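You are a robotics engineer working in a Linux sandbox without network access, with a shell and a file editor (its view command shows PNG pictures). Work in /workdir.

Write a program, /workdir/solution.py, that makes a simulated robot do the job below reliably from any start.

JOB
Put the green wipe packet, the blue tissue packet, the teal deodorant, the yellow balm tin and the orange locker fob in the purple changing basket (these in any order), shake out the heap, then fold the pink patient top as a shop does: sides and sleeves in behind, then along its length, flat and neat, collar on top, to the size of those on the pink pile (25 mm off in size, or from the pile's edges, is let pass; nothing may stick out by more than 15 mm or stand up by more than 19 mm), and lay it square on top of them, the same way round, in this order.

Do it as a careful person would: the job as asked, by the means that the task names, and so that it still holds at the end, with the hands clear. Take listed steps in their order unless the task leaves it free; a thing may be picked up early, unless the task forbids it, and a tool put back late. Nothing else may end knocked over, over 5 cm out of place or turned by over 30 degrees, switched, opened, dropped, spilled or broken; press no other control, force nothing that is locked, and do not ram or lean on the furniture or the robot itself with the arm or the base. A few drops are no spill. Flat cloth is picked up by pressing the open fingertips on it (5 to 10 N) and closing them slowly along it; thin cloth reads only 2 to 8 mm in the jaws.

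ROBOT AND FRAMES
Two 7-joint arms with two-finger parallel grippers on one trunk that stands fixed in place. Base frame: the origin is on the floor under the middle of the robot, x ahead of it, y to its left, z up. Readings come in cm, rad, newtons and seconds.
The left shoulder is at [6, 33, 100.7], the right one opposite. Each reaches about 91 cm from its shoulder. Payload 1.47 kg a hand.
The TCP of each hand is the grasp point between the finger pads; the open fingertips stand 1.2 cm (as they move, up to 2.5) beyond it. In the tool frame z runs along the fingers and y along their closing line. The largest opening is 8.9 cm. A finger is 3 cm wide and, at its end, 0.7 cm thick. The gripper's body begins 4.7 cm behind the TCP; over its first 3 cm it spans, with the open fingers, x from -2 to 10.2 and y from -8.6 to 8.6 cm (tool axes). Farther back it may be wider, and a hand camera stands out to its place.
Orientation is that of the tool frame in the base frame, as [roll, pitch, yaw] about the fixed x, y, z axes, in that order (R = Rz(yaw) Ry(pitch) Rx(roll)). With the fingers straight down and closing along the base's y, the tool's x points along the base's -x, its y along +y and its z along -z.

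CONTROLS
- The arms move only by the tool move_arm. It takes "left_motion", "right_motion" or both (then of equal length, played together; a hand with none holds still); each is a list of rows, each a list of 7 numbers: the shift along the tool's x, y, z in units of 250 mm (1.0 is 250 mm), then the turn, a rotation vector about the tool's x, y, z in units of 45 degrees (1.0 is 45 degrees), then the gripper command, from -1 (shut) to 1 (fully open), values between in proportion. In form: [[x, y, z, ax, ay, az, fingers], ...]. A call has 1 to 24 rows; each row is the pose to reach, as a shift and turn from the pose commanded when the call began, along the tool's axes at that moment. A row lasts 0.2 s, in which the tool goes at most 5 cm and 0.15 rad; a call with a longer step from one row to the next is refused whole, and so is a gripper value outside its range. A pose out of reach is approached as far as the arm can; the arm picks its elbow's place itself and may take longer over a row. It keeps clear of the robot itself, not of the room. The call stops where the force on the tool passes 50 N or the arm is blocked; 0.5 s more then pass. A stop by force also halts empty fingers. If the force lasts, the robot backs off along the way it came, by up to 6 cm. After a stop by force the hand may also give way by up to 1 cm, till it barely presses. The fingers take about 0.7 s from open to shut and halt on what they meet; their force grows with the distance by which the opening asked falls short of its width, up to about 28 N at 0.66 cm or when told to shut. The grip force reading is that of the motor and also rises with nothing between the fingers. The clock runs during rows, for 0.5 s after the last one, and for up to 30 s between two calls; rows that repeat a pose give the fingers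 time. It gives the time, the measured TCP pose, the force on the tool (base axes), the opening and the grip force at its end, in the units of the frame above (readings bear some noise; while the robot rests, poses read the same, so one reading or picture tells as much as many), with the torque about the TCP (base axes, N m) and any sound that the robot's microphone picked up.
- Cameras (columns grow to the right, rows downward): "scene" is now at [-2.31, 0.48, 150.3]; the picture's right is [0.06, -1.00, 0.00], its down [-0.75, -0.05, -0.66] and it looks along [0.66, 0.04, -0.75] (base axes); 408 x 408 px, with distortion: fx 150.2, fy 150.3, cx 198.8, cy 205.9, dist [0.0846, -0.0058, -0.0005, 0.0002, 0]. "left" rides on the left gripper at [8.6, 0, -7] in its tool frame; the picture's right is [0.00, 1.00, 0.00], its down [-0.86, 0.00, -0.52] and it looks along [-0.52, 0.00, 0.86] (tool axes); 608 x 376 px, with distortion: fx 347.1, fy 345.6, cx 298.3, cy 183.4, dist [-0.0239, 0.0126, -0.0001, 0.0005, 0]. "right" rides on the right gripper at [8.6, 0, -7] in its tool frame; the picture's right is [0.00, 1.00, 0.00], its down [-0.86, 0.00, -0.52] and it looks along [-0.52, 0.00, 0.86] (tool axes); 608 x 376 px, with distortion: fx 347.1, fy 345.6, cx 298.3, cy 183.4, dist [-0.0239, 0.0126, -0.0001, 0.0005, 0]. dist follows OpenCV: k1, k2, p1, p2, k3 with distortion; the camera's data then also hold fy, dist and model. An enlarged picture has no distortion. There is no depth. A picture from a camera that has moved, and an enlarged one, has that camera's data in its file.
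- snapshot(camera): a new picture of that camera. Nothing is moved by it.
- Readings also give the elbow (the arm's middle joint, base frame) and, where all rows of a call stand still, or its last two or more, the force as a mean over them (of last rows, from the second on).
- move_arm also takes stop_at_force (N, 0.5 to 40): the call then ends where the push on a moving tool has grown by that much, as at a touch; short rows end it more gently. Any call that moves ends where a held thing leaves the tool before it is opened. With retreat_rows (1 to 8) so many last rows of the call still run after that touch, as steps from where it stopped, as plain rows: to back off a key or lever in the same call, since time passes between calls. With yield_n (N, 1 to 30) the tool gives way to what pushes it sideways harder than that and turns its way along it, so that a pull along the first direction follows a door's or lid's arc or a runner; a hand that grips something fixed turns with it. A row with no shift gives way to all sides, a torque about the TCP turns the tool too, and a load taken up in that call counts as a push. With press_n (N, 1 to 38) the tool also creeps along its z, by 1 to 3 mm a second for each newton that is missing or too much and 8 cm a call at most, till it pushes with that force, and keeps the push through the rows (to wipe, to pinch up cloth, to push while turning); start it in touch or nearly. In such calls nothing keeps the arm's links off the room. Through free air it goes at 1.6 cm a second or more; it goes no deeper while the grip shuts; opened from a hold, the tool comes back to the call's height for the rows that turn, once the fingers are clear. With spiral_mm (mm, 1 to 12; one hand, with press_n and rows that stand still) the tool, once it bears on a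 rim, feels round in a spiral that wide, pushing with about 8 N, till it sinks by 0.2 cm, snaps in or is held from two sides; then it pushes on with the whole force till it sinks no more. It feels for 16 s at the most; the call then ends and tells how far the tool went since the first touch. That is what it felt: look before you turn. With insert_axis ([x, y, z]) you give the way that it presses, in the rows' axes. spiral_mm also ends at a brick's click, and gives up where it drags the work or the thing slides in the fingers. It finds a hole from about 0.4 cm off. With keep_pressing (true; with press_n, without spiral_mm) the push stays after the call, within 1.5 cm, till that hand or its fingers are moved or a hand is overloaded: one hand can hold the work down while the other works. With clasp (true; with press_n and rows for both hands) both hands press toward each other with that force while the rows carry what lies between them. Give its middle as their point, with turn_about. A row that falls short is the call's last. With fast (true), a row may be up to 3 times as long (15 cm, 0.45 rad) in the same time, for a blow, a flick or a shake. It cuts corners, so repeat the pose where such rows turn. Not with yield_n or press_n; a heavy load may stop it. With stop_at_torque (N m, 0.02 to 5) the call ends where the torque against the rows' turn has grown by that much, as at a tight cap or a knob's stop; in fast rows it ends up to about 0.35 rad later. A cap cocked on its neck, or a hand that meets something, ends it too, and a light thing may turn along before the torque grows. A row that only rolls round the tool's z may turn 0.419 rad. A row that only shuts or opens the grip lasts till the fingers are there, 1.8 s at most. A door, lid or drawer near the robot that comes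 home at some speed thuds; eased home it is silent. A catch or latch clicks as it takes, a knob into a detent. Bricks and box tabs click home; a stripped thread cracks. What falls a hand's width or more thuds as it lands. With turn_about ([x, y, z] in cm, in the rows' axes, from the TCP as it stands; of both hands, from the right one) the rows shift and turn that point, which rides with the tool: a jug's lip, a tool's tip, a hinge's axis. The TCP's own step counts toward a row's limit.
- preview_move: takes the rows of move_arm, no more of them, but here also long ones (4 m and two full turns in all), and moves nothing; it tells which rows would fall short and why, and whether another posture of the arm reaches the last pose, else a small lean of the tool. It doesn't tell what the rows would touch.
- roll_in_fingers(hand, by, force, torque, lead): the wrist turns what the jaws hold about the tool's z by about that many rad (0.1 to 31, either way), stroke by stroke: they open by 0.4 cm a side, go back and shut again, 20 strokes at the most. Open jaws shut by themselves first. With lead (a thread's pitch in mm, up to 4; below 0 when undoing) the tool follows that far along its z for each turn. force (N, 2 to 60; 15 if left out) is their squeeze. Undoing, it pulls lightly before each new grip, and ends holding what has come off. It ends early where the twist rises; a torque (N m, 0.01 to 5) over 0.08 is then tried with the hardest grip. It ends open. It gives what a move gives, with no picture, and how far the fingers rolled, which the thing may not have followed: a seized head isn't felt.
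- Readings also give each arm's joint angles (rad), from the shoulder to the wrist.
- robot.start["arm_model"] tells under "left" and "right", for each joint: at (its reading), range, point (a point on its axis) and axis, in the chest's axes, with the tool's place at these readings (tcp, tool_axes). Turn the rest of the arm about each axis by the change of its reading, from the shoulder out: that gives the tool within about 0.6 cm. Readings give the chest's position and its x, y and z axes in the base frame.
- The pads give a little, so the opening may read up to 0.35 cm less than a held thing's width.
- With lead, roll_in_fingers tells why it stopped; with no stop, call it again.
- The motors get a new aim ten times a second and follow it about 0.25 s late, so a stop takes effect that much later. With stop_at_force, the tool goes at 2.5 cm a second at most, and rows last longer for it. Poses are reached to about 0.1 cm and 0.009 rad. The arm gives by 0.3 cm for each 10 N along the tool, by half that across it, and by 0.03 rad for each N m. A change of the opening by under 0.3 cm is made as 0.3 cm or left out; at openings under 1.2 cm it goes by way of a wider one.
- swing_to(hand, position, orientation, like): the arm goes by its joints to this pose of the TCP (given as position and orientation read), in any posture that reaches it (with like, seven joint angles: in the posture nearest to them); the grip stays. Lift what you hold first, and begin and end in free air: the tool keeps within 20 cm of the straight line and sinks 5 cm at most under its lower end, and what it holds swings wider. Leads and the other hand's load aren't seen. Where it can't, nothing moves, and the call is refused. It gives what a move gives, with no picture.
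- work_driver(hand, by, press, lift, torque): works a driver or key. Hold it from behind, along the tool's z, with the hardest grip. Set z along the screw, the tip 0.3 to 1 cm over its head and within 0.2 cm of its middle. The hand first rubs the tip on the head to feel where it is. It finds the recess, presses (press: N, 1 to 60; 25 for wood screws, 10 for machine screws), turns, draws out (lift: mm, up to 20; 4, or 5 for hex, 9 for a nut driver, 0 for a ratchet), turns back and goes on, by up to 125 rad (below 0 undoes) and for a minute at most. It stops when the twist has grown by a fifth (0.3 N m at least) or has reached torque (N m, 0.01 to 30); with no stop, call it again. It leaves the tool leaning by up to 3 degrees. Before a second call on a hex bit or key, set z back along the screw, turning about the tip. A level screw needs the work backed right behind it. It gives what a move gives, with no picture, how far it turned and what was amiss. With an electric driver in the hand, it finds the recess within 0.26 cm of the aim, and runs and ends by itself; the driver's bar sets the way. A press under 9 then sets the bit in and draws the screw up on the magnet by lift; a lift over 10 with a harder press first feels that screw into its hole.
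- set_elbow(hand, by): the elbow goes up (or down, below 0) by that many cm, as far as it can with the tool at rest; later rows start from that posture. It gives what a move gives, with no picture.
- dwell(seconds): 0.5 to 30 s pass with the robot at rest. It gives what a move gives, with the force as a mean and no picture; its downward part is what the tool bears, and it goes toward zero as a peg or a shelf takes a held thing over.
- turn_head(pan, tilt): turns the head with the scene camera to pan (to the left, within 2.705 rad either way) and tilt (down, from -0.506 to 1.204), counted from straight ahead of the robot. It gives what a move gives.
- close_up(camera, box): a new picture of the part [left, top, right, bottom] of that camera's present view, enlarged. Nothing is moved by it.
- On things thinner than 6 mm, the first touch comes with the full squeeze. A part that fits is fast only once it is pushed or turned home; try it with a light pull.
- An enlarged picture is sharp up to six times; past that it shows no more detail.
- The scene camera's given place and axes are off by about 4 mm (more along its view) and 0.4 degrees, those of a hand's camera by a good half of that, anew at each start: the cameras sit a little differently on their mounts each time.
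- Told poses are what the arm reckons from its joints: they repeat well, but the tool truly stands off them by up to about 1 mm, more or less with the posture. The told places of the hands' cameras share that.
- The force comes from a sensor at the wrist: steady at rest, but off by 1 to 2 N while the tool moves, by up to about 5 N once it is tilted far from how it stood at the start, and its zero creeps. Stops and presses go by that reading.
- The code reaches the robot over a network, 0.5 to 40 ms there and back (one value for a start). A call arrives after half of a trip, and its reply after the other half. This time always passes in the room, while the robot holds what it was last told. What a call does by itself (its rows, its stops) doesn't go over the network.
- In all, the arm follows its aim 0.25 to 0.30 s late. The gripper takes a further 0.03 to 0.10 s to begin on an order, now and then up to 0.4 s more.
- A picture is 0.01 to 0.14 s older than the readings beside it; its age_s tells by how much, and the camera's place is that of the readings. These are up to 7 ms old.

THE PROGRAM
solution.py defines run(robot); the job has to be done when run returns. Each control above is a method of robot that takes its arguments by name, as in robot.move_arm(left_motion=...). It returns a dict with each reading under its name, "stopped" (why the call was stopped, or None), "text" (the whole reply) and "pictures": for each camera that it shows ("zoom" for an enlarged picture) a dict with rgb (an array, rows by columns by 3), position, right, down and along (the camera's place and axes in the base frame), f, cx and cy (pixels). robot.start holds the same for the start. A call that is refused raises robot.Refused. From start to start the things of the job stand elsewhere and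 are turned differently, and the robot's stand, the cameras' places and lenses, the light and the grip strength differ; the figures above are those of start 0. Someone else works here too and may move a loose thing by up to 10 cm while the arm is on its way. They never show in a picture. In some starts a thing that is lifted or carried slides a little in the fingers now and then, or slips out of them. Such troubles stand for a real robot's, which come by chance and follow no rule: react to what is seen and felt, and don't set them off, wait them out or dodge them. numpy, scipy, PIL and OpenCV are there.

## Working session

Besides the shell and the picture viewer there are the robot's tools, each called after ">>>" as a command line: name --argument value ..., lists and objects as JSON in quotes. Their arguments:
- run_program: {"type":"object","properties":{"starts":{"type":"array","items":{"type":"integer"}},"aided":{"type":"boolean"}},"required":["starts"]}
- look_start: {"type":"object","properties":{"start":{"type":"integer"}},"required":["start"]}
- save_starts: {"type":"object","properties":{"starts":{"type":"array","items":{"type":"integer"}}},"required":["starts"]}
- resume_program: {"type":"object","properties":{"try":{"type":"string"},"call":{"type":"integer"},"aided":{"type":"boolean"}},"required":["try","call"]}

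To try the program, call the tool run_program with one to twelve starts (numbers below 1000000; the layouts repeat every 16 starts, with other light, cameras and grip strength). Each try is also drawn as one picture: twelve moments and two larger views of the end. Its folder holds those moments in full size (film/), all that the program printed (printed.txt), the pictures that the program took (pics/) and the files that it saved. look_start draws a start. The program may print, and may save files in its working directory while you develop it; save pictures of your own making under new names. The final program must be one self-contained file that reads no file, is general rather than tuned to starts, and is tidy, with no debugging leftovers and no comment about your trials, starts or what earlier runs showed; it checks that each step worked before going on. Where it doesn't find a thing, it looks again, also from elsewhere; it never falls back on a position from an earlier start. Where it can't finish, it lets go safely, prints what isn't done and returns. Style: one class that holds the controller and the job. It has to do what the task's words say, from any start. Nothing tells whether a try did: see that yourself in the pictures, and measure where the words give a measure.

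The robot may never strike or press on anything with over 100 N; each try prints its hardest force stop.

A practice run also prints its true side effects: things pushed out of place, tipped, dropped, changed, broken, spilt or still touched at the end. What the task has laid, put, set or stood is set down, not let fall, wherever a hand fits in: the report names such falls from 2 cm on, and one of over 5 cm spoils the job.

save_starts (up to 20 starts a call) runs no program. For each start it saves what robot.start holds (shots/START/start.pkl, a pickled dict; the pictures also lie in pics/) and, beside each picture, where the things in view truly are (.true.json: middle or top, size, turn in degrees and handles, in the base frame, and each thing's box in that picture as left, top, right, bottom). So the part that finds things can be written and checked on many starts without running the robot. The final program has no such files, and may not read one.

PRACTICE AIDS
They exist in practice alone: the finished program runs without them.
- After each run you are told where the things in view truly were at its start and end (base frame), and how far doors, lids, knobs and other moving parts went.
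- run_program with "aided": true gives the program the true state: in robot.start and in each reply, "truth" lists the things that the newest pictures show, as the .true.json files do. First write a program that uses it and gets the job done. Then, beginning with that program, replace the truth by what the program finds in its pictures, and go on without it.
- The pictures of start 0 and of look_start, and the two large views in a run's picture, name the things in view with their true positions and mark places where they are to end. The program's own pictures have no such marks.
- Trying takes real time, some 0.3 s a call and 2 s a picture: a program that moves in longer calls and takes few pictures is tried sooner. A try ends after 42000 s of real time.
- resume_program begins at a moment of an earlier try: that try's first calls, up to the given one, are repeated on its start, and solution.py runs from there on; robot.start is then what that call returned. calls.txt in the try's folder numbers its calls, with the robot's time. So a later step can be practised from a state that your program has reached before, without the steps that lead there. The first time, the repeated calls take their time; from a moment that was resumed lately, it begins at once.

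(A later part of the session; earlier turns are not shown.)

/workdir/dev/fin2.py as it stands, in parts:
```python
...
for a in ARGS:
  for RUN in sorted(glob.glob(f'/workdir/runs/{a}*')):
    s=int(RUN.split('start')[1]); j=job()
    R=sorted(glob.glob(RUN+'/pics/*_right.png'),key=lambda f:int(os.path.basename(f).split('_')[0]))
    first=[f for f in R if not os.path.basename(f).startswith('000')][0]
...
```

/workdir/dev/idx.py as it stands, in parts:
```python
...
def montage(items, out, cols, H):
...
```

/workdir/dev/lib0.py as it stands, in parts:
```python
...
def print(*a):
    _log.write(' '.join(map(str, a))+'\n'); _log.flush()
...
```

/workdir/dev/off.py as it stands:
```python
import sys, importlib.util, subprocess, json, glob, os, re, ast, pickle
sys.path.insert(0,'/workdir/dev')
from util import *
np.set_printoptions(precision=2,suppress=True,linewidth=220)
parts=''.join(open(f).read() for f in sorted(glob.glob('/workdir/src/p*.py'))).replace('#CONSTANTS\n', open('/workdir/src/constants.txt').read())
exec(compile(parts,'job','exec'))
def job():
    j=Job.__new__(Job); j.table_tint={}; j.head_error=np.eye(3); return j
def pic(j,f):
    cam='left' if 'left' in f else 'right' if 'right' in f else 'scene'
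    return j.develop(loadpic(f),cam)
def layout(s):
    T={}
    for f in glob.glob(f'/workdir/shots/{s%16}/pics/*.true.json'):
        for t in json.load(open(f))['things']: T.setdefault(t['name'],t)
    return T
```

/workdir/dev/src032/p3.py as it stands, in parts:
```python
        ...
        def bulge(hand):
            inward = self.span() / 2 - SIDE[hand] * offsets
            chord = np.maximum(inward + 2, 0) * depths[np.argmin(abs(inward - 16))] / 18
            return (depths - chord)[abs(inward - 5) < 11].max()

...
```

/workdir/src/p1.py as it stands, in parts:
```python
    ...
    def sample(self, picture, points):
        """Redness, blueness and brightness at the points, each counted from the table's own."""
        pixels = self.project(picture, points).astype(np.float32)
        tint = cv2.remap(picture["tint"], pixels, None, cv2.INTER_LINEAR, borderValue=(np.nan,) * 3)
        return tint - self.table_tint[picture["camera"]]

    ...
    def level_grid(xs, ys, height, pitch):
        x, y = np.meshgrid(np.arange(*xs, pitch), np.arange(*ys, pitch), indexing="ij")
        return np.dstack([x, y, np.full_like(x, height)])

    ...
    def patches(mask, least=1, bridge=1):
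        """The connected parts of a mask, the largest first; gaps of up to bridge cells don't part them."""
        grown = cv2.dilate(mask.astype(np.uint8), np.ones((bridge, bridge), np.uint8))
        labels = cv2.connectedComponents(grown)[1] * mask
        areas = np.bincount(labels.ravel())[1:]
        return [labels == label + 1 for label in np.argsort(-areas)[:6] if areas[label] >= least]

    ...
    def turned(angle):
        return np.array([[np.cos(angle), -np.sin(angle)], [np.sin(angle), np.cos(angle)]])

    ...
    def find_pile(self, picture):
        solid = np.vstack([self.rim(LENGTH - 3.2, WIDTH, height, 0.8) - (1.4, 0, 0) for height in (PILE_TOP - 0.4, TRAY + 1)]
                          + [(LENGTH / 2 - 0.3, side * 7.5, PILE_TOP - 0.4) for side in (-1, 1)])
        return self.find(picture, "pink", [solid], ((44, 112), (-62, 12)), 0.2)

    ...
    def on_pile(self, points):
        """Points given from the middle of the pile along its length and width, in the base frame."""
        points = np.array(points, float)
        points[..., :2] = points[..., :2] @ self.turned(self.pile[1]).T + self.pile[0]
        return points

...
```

View /tmp/a1.png

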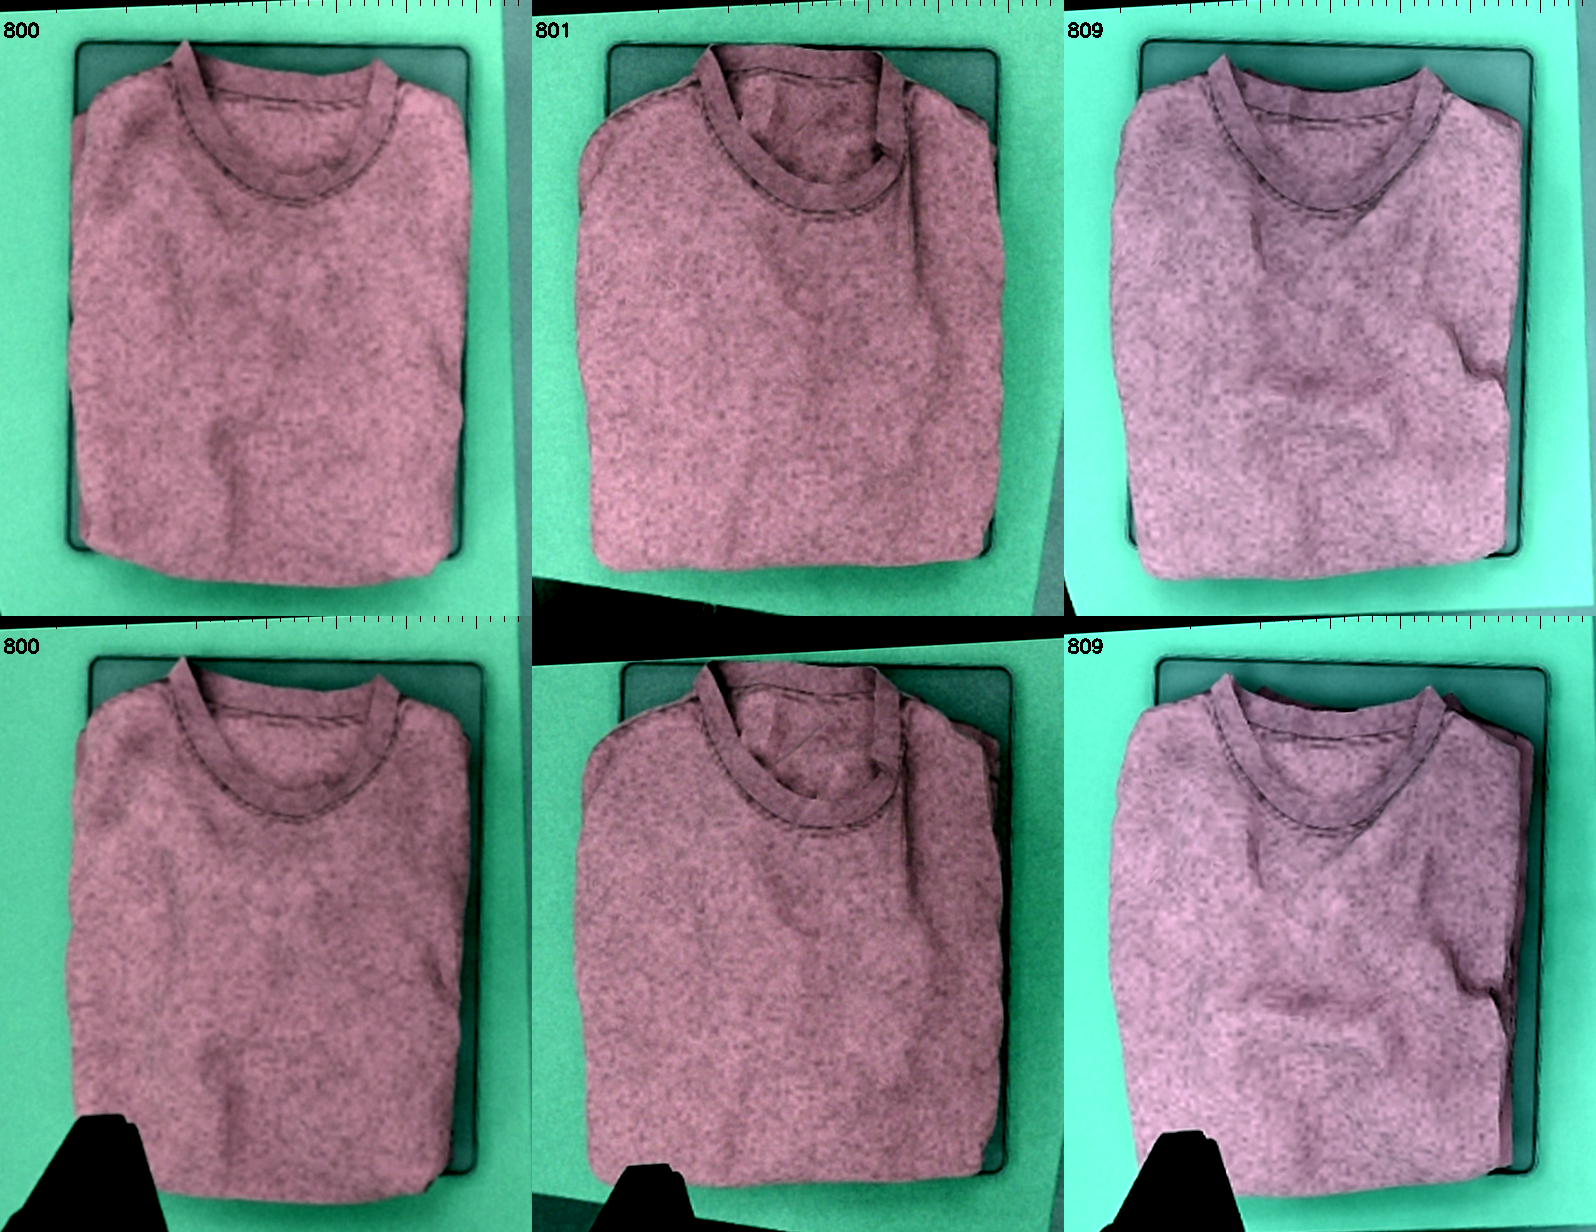

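View /tmp/a2.png

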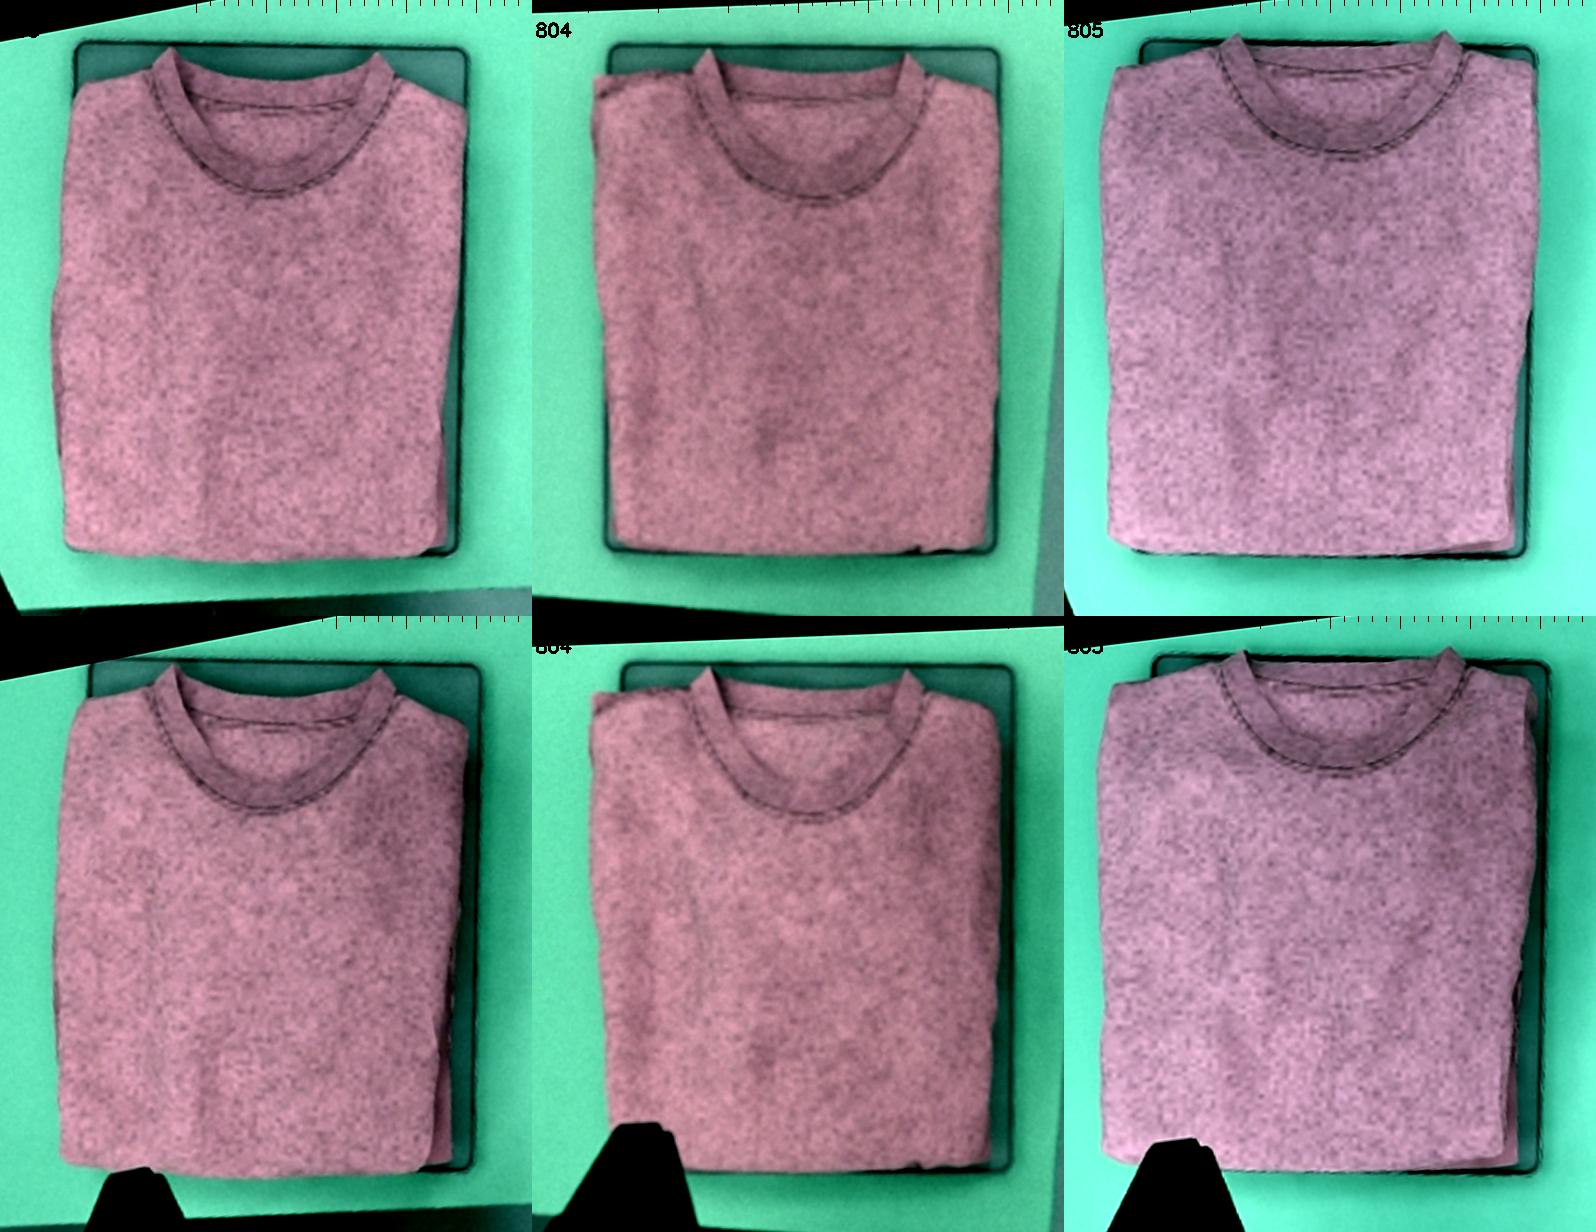

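View /tmp/a3.png

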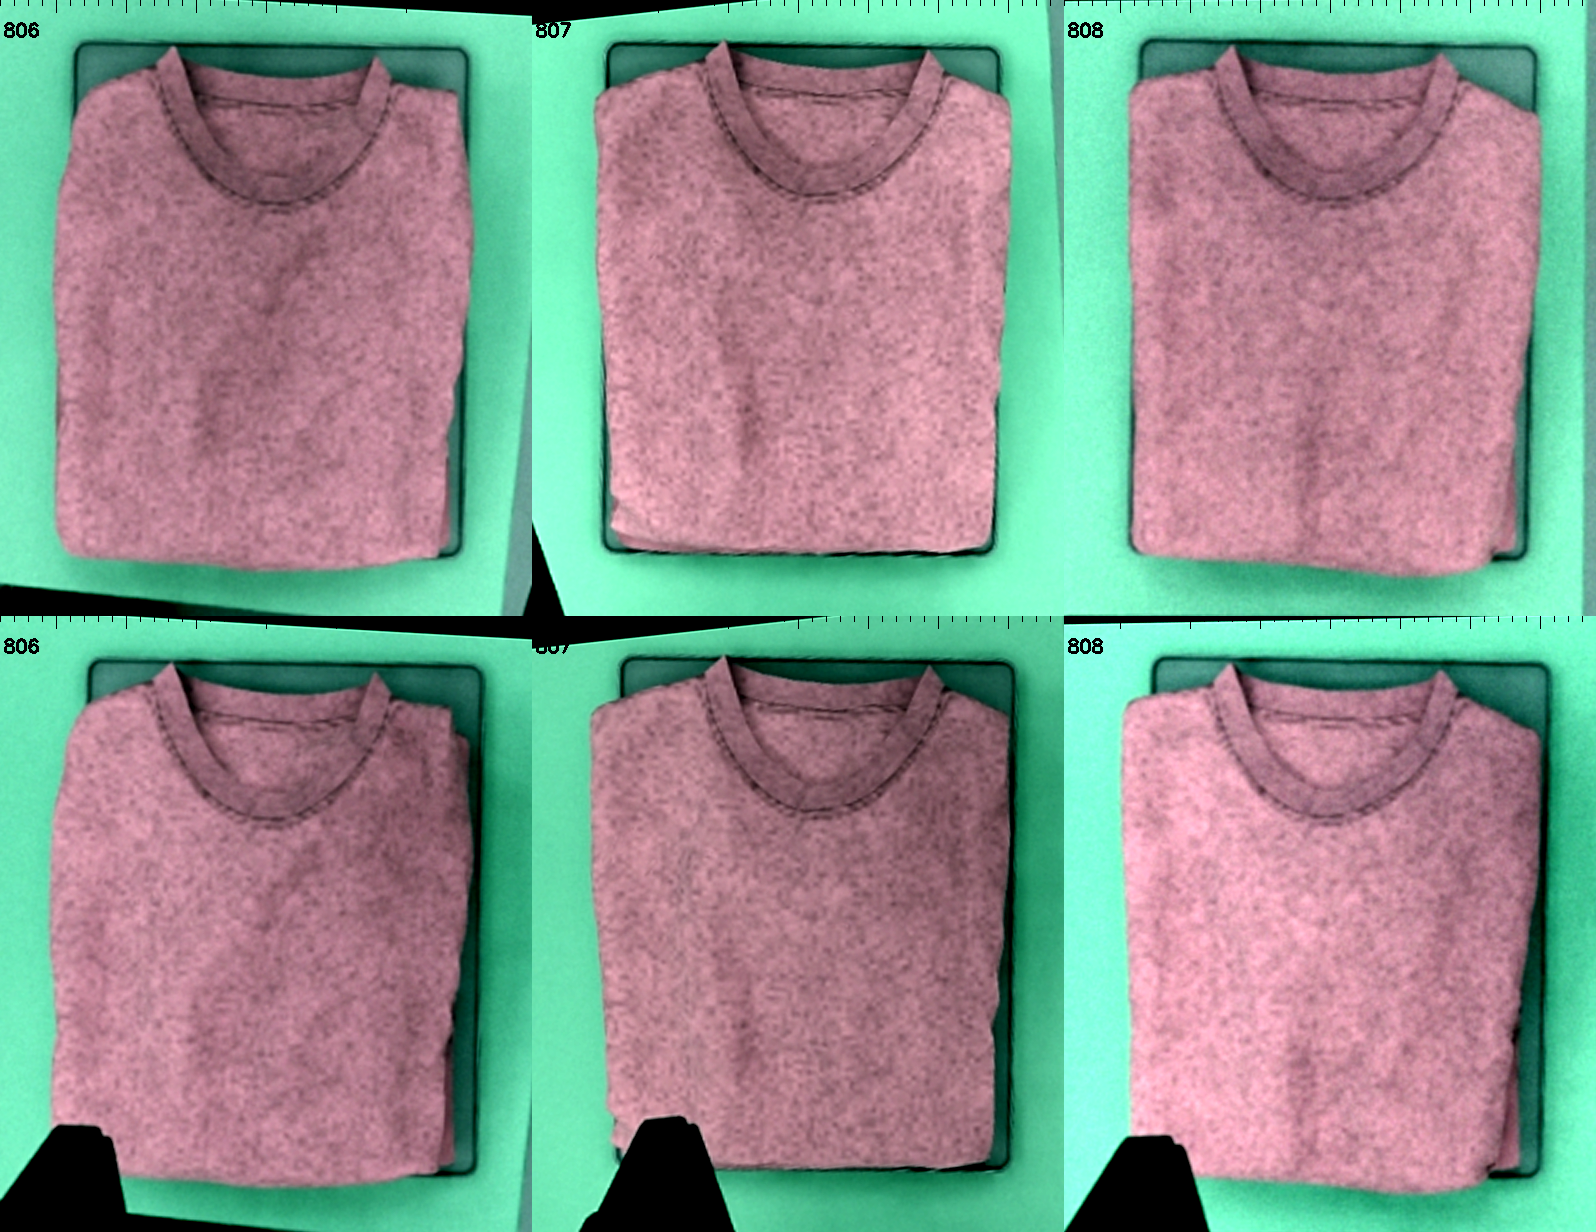

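```bash
cd /workdir && cat dev/idx.py | head -40; head -5 runs/033_start809/calls.txt; ls runs/033_start809/pics | grep png | tr '\n' ' '; echo; cat runs/033_start809/pics/$(ls runs/033_start809/pics | grep json | tail -1); echo; ls runs/033_start803/pics | grep png | tr '\n' ' '
```

```text
import re, glob, os, sys, ast, numpy as np
def index(run):
    """list of dicts for every log line; picture calls get 'file'"""
    files = sorted(f for f in glob.glob(run + '/pics/*.png') if not os.path.basename(f).startswith('000'))
    out = []; k = len(files) - len(re.findall(r'^#\d+ \d+s (?:snapshot|close_up)', open(run + '/log.txt').read(), re.M)); k = max(k, 0)
    for l in open(run + '/log.txt'):
        l = l.rstrip('\n'); d = dict(line=l)
        m = re.match(r'#(\d+) (\d+)s (\w+)', l)
        if m:
            d.update(n=int(m[1]), real=int(m[2]), call=m[3])
            t = re.search(r"TRUTH (\{.*?\})", l)
            if t: d['truth'] = ast.literal_eval(t[1])
            for h in 'lr':
                p = re.search(r'\| %s \[(.*?)\] F \[(.*?)\] o ([\d.]+)' % h, l)
                if p: d[h] = np.array(p[1].split(), float); d[h + 'F'] = np.array(p[2].split(), float); d[h + 'o'] = float(p[3])
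            t = re.search(r' t ([\d.]+) late', l)
            if t: d['t'] = float(t[1])
            if m[3] in ('snapshot', 'close_up') and k < len(files): d['file'] = files[k]; k += 1
        out.append(d)
    return out
def before(idx, prefix):
    res = []; last = None
    for d in idx:
        if 'file' in d: last = d
        if d['line'].startswith(prefix): res.append((last, d['line']))
    return res
def montage(items, out, cols, H):
    import cv2
    ims = []
    for f, label in items:
        im = cv2.imread(f); im = cv2.resize(im, (int(im.shape[1] * H / im.shape[0]), H), interpolation=cv2.INTER_AREA)
        cv2.putText(im, label, (3, 13), 0, 0.42, (0, 255, 255), 1); ims.append(im)
    rows = [np.hstack(ims[i:i + cols]) for i in range(0, len(ims), cols)]
    W = max(r.shape[1] for r in rows)
    cv2.imwrite(out, np.vstack([np.pad(r, ((0, 0), (0, W - r.shape[1]), (0, 0))) for r in rows]))
1 3.4 s swing_to
2 7.0 s swing_to
3 8.2 s turn_head
4 8.2 s snapshot
5 8.2 s close_up
000_left.png 000_right.png 000_scene.png 005_scene.png 006_zoom.png 007_zoom.png 009_right.png 013_left.png 015_left.png 018_left.png 020_left.png 025_left.png 031_left.png 034_left.png 036_left.png 041_left.png 047_left.png 050_left.png 052_left.png 057_left.png 064_left.png 066_left.png 068_left.png 073_left.png 079_left.png 082_left.png 084_left.png 089_left.png 095_left.png 097_left.png 100_left.png 102_left.png 104_zoom.png 105_zoom.png 108_right.png 111_left.png 114_zoom.png 115_zoom.png 124_zoom.png 126_zoom.png 137_zoom.png 139_zoom.png 151_zoom.png 155_zoom.png 171_zoom.png 177_zoom.png 187_zoom.png 192_zoom.png 195_right.png 203_left.png 216_zoom.png 221_left.png 223_zoom.png 224_zoom.png 232_zoom.png 235_zoom.png 244_zoom.png 246_zoom.png 256_zoom.png 259_zoom.png 271_zoom.png 278_zoom.png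 279_zoom.png 286_zoom.png 288_zoom.png 297_zoom.png 299_zoom.png 311_zoom.png 314_zoom.png 324_zoom.png 329_zoom.png 331_zoom.png 342_zoom.png 347_zoom.png 350_zoom.png 362_zoom.png 366_zoom.png 376_zoom.png 381_zoom.png 391_zoom.png 395_zoom.png 398_right.png 406_left.png 416_zoom.png 424_left.png 436_zoom.png 438_zoom.png 443_left.png 452_zoom.png 473_right.png 475_right.png 478_zoom.png 487_zoom.png 489_zoom.png 498_zoom.png 499_zoom.png 507_zoom.png 509_zoom.png 517_zoom.png 519_zoom.png 530_zoom.png 533_zoom.png 544_zoom.png 549_zoom.png 551_zoom.png 563_zoom.png 567_zoom.png 583_zoom.png 587_zoom.png 597_zoom.png 602_zoom.png 604_zoom.png 615_zoom.png 618_zoom.png 631_zoom.png 634_zoom.png 648_zoom.png 653_zoom.png 662_zoom.png 666_zoom.png 669_right.png 677_left.png 687_zoom.png 693_left.png 707_zoom.png 709_zoom.png 713_left.png 722_zoom.png 744_right.png 746_right.png 
{"position": [72.03, -42.55, 130.15], "right": [0.04, -0.9992, -0.0049], "down": [-0.9966, -0.0402, 0.071], "along": [-0.0711, 0.0021, -0.9975], "f": 347.1, "cx": 298.3, "cy": 183.4, "fy": 345.6, "dist": [-0.0239, 0.0126, -0.0001, 0.0005, 0], "model": "radial", "age_s": 0.084}
000_left.png 000_right.png 000_scene.png 005_scene.png 006_zoom.png 007_zoom.png 009_right.png 013_left.png 015_left.png 018_left.png 020_left.png 022_left.png 027_left.png 034_left.png 036_left.png 038_left.png 043_left.png 049_left.png 052_left.png 054_left.png 059_left.png 066_left.png 068_left.png 070_left.png 075_left.png 081_left.png 084_left.png 086_left.png 091_left.png 097_left.png 099_left.png 102_zoom.png 103_zoom.png 105_right.png 109_left.png 113_zoom.png 114_zoom.png 123_zoom.png 125_zoom.png 137_zoom.png 138_zoom.png 146_zoom.png 149_zoom.png 159_zoom.png 161_zoom.png 175_zoom.png 178_zoom.png 194_zoom.png 198_zoom.png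 208_zoom.png 213_zoom.png 216_right.png 224_left.png 236_zoom.png 242_left.png 252_zoom.png 257_zoom.png 279_right.png 281_right.png 
```

View /workdir/runs/033_start809/film.png

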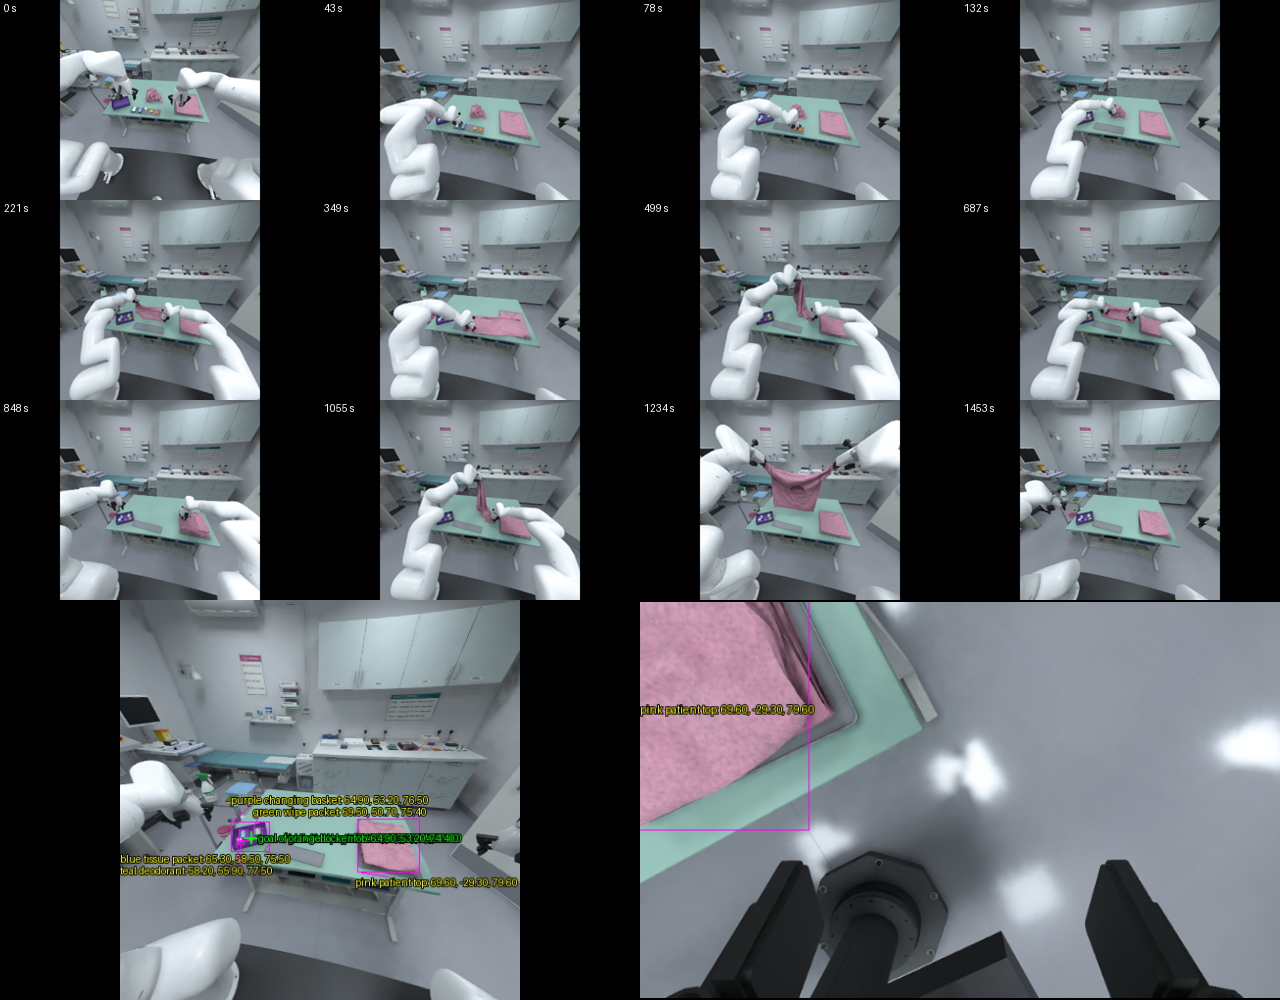

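```bash
cd /workdir/dev && ls ../runs/033_start800/pics | grep png | tail -62 | tr '\n' ' '; echo; ls ../runs/033_start802/pics | grep png | tail -16 | tr '\n' ' '; echo;  ls ../runs/033_start801/pics | grep png | tail -16 | tr '\n' ' '; python3 - <<'EOF'
from idx import *
R='/workdir/runs/033_start'
it=[(R+'809/pics/'+f+'.png','809 '+f) for f in '187_zoom 192_zoom 195_right 203_left 216_zoom 221_left 278_zoom 279_zoom 498_zoom 499_zoom 391_zoom 395_zoom 398_right 406_left 416_zoom 424_left 438_zoom 443_left 452_zoom 473_right'.split()]
it+=[(R+'803/pics/'+f+'.png','803 '+f) for f in '123_zoom 125_zoom 137_zoom 138_zoom 146_zoom'.split()]
montage(it,'/tmp/m.png',5,280)
EOF
```

```text
040_left.png 046_left.png 049_left.png 051_left.png 056_left.png 062_left.png 064_left.png 066_left.png 071_left.png 077_left.png 080_left.png 082_left.png 087_left.png 093_left.png 095_left.png 098_zoom.png 099_zoom.png 101_right.png 105_left.png 109_zoom.png 110_zoom.png 119_zoom.png 121_zoom.png 131_zoom.png 134_zoom.png 147_zoom.png 152_zoom.png 161_zoom.png 167_zoom.png 170_zoom.png 180_zoom.png 182_zoom.png 195_zoom.png 199_zoom.png 215_zoom.png 221_zoom.png 231_zoom.png 235_zoom.png 238_right.png 246_left.png 257_zoom.png 264_left.png 266_zoom.png 267_zoom.png 275_zoom.png 277_zoom.png 286_zoom.png 288_zoom.png 302_zoom.png 305_zoom.png 320_zoom.png 323_zoom.png 333_zoom.png 337_zoom.png 340_right.png 348_left.png 361_zoom.png 363_zoom.png 368_left.png 378_zoom.png 400_right.png 402_right.png 
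136_zoom.png 138_zoom.png 151_zoom.png 155_zoom.png 171_zoom.png 176_zoom.png 186_zoom.png 190_zoom.png 194_right.png 206_left.png 219_zoom.png 221_zoom.png 226_left.png 236_zoom.png 258_right.png 260_right.png 
193_zoom.png 195_zoom.png 210_zoom.png 214_zoom.png 230_zoom.png 234_zoom.png 245_zoom.png 249_zoom.png 252_right.png 260_left.png 273_zoom.png 275_zoom.png 280_left.png 290_zoom.png 313_right.png 315_right.png 
```

View /tmp/m.png

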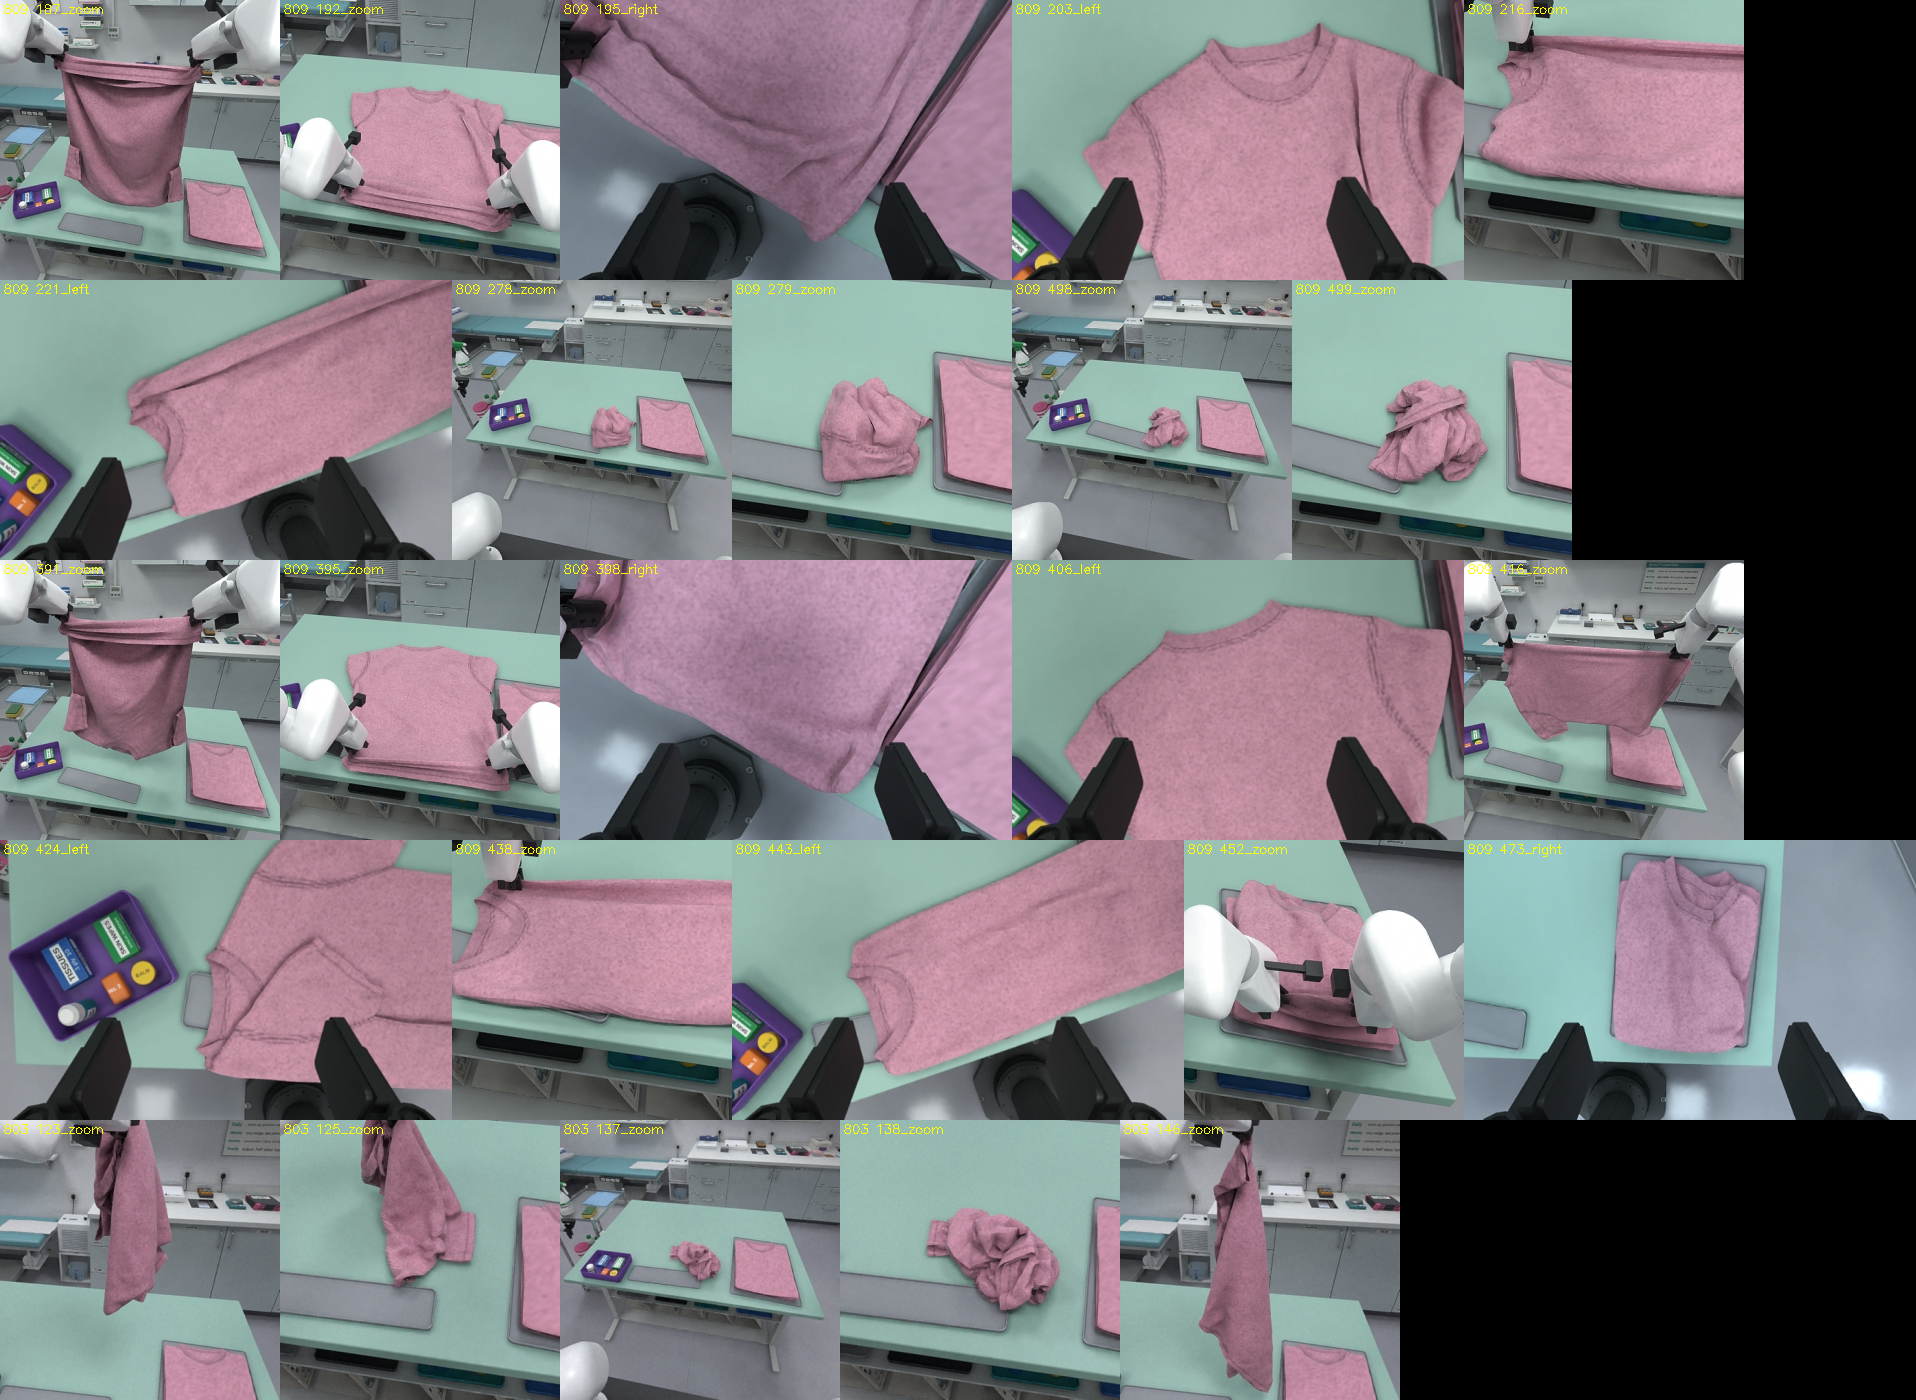

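```bash
cd /workdir/dev && cat > fin4.py <<'EOF'
# usage: fin4.py RUN... : triangulated side edges of the folded top
import sys; ARGS=sys.argv[1:]
from off import *
for a in ARGS:
  for RUN in sorted(glob.glob(f'/workdir/runs/{a}*')):
    s=int(RUN.split('start')[1]); j=job()
    R=sorted(glob.glob(RUN+'/pics/*_right.png'),key=lambda f:int(os.path.basename(f).split('_')[0]))
    first=[f for f in R if not os.path.basename(f).startswith('000')][0]
    j.pile=j.find_pile(pic(j,first)); Z=79.0
    L=j.level_grid((-25,25),(-21,21),Z,0.1); us=np.arange(-12,14,2.0); E=[];C=[]
    for f in R[-2:]:
        p=pic(j,f); red=j.sample(p,j.on_pile(L))[...,0]; m=j.patches(np.nan_to_num(red)>0.5*np.nanmedian(red[150:350,150:270]))[0]
        E.append([[L[i][m[i],1].max(),L[i][m[i],1].min()] for i in ((us+25)*10).astype(int)]); C.append([((p['position'][:2]-j.pile[0])@j.turned(j.pile[1]))[1],p['position'][2]])
    E=np.array(E); (v0,z0),(v1,z1)=C
    s0=(E[0]-v0)/(z0-Z); s1=(E[1]-v1)/(z1-Z); dz=np.clip((E[0]-E[1])/(s0-s1),-0.7,2); e=E[0]-s0*dz
    mid=np.polyval(np.polyfit(us,e.mean(1),1),us); own=abs(e-mid[:,None])
    print(s,'left',e[::2,0].round(1),'right',e[::2,1].round(1),'| width',np.ptp(e).round(1),'over pile',(abs(e).max()-14.3).round(1),'bulge(pile frame)',(abs(e).max(0)-np.median(abs(e),0)).round(1),'bulge(own)',(own.max(0)-np.median(own,0)).round(1))
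EOF
python3 fin4.py 033
```

```text
800 left [13.2 13.7 13.9 14.  13.7 13.8 14.1] right [-13.7 -14.1 -14.1 -14.3 -14.7 -14.8 -14.6] | width 28.9 over pile 0.5 bulge(pile frame) [0.3 0.5] bulge(own) [0.4 0.4]
801 left [14.2 14.6 15.2 15.7 15.6 15.8 14.8] right [-14.6 -14.7 -14.8 -14.7 -14.7 -14.4 -14.1] | width 30.7 over pile 1.5 bulge(pile frame) [0.4 0.2] bulge(own) [0.3 0.3]
802 left [13.9 14.3 14.1 14.6 14.3 13.8 14.4] right [-14.6 -15.1 -15.7 -16.1 -16.3 -15.8 -15.6] | width 30.9 over pile 2.0 bulge(pile frame) [0.3 0.6] bulge(own) [0.3 0.6]
803 left [14.1 15.1 15.3 15.4 14.4 14.3 14. ] right [-13.2 -13.  -13.3 -14.  -14.2 -14.4 -14.5] | width 29.9 over pile 1.1 bulge(pile frame) [0.9 0.5] bulge(own) [0.7 0.2]
804 left [13.3 13.5 13.4 13.7 14.1 14.1 14.4] right [-13.9 -14.1 -14.4 -14.6 -14.7 -14.6 -14.7] | width 29.0 over pile 0.4 bulge(pile frame) [0.6 0.1] bulge(own) [0.5 0.2]
805 left [15.2 15.2 15.2 15.5 15.8 15.9 16. ] right [-13.5 -13.6 -13.8 -14.3 -14.9 -15.  -14.9] | width 31.1 over pile 1.8 bulge(pile frame) [0.7 0.7] bulge(own) [0.8 0.6]
806 left [14.6 14.9 14.4 14.5 14.6 14.4 13.3] right [-13.4 -13.6 -14.  -14.6 -15.  -14.8 -14.5] | width 29.9 over pile 0.7 bulge(pile frame) [0.4 0.5] bulge(own) [0.4 0.6]
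807 left [13.4 13.7 13.7 13.9 14.  13.8 13.8] right [-14.2 -14.2 -14.6 -14.9 -15.2 -15.3 -15.2] | width 29.4 over pile 1.0 bulge(pile frame) [0.2 0.4] bulge(own) [0.3 0.3]
808 left [14.  13.9 13.7 13.4 13.8 13.7 13.7] right [-13.6 -13.6 -14.  -14.6 -15.1 -15.3 -15.3] | width 29.3 over pile 1.0 bulge(pile frame) [0.2 0.7] bulge(own) [0.9 0.3]
809 left [14.2 14.5 15.1 15.5 15.5 15.4 15. ] right [-13.  -13.2 -13.  -13.6 -13.9 -14.  -14.1] | width 29.8 over pile 1.4 bulge(pile frame) [0.5 0.5] bulge(own) [0.5 0.5]
810 left [14.1 14.8 15.3 16.1 16.3 16.4 15.6] right [-13.5 -13.6 -14.  -14.3 -14.4 -14.6 -14.2] | width 31.0 over pile 2.1 bulge(pile frame) [0.7 0.4] bulge(own) [0.5 0.5]
811 left [13.8 14.  14.  13.8 14.  14.1 14.1] right [-13.5 -13.9 -14.7 -15.3 -15.7 -15.6 -16.2] | width 30.3 over pile 1.9 bulge(pile frame) [0.1 0.9] bulge(own) [0.9 0.5]
```

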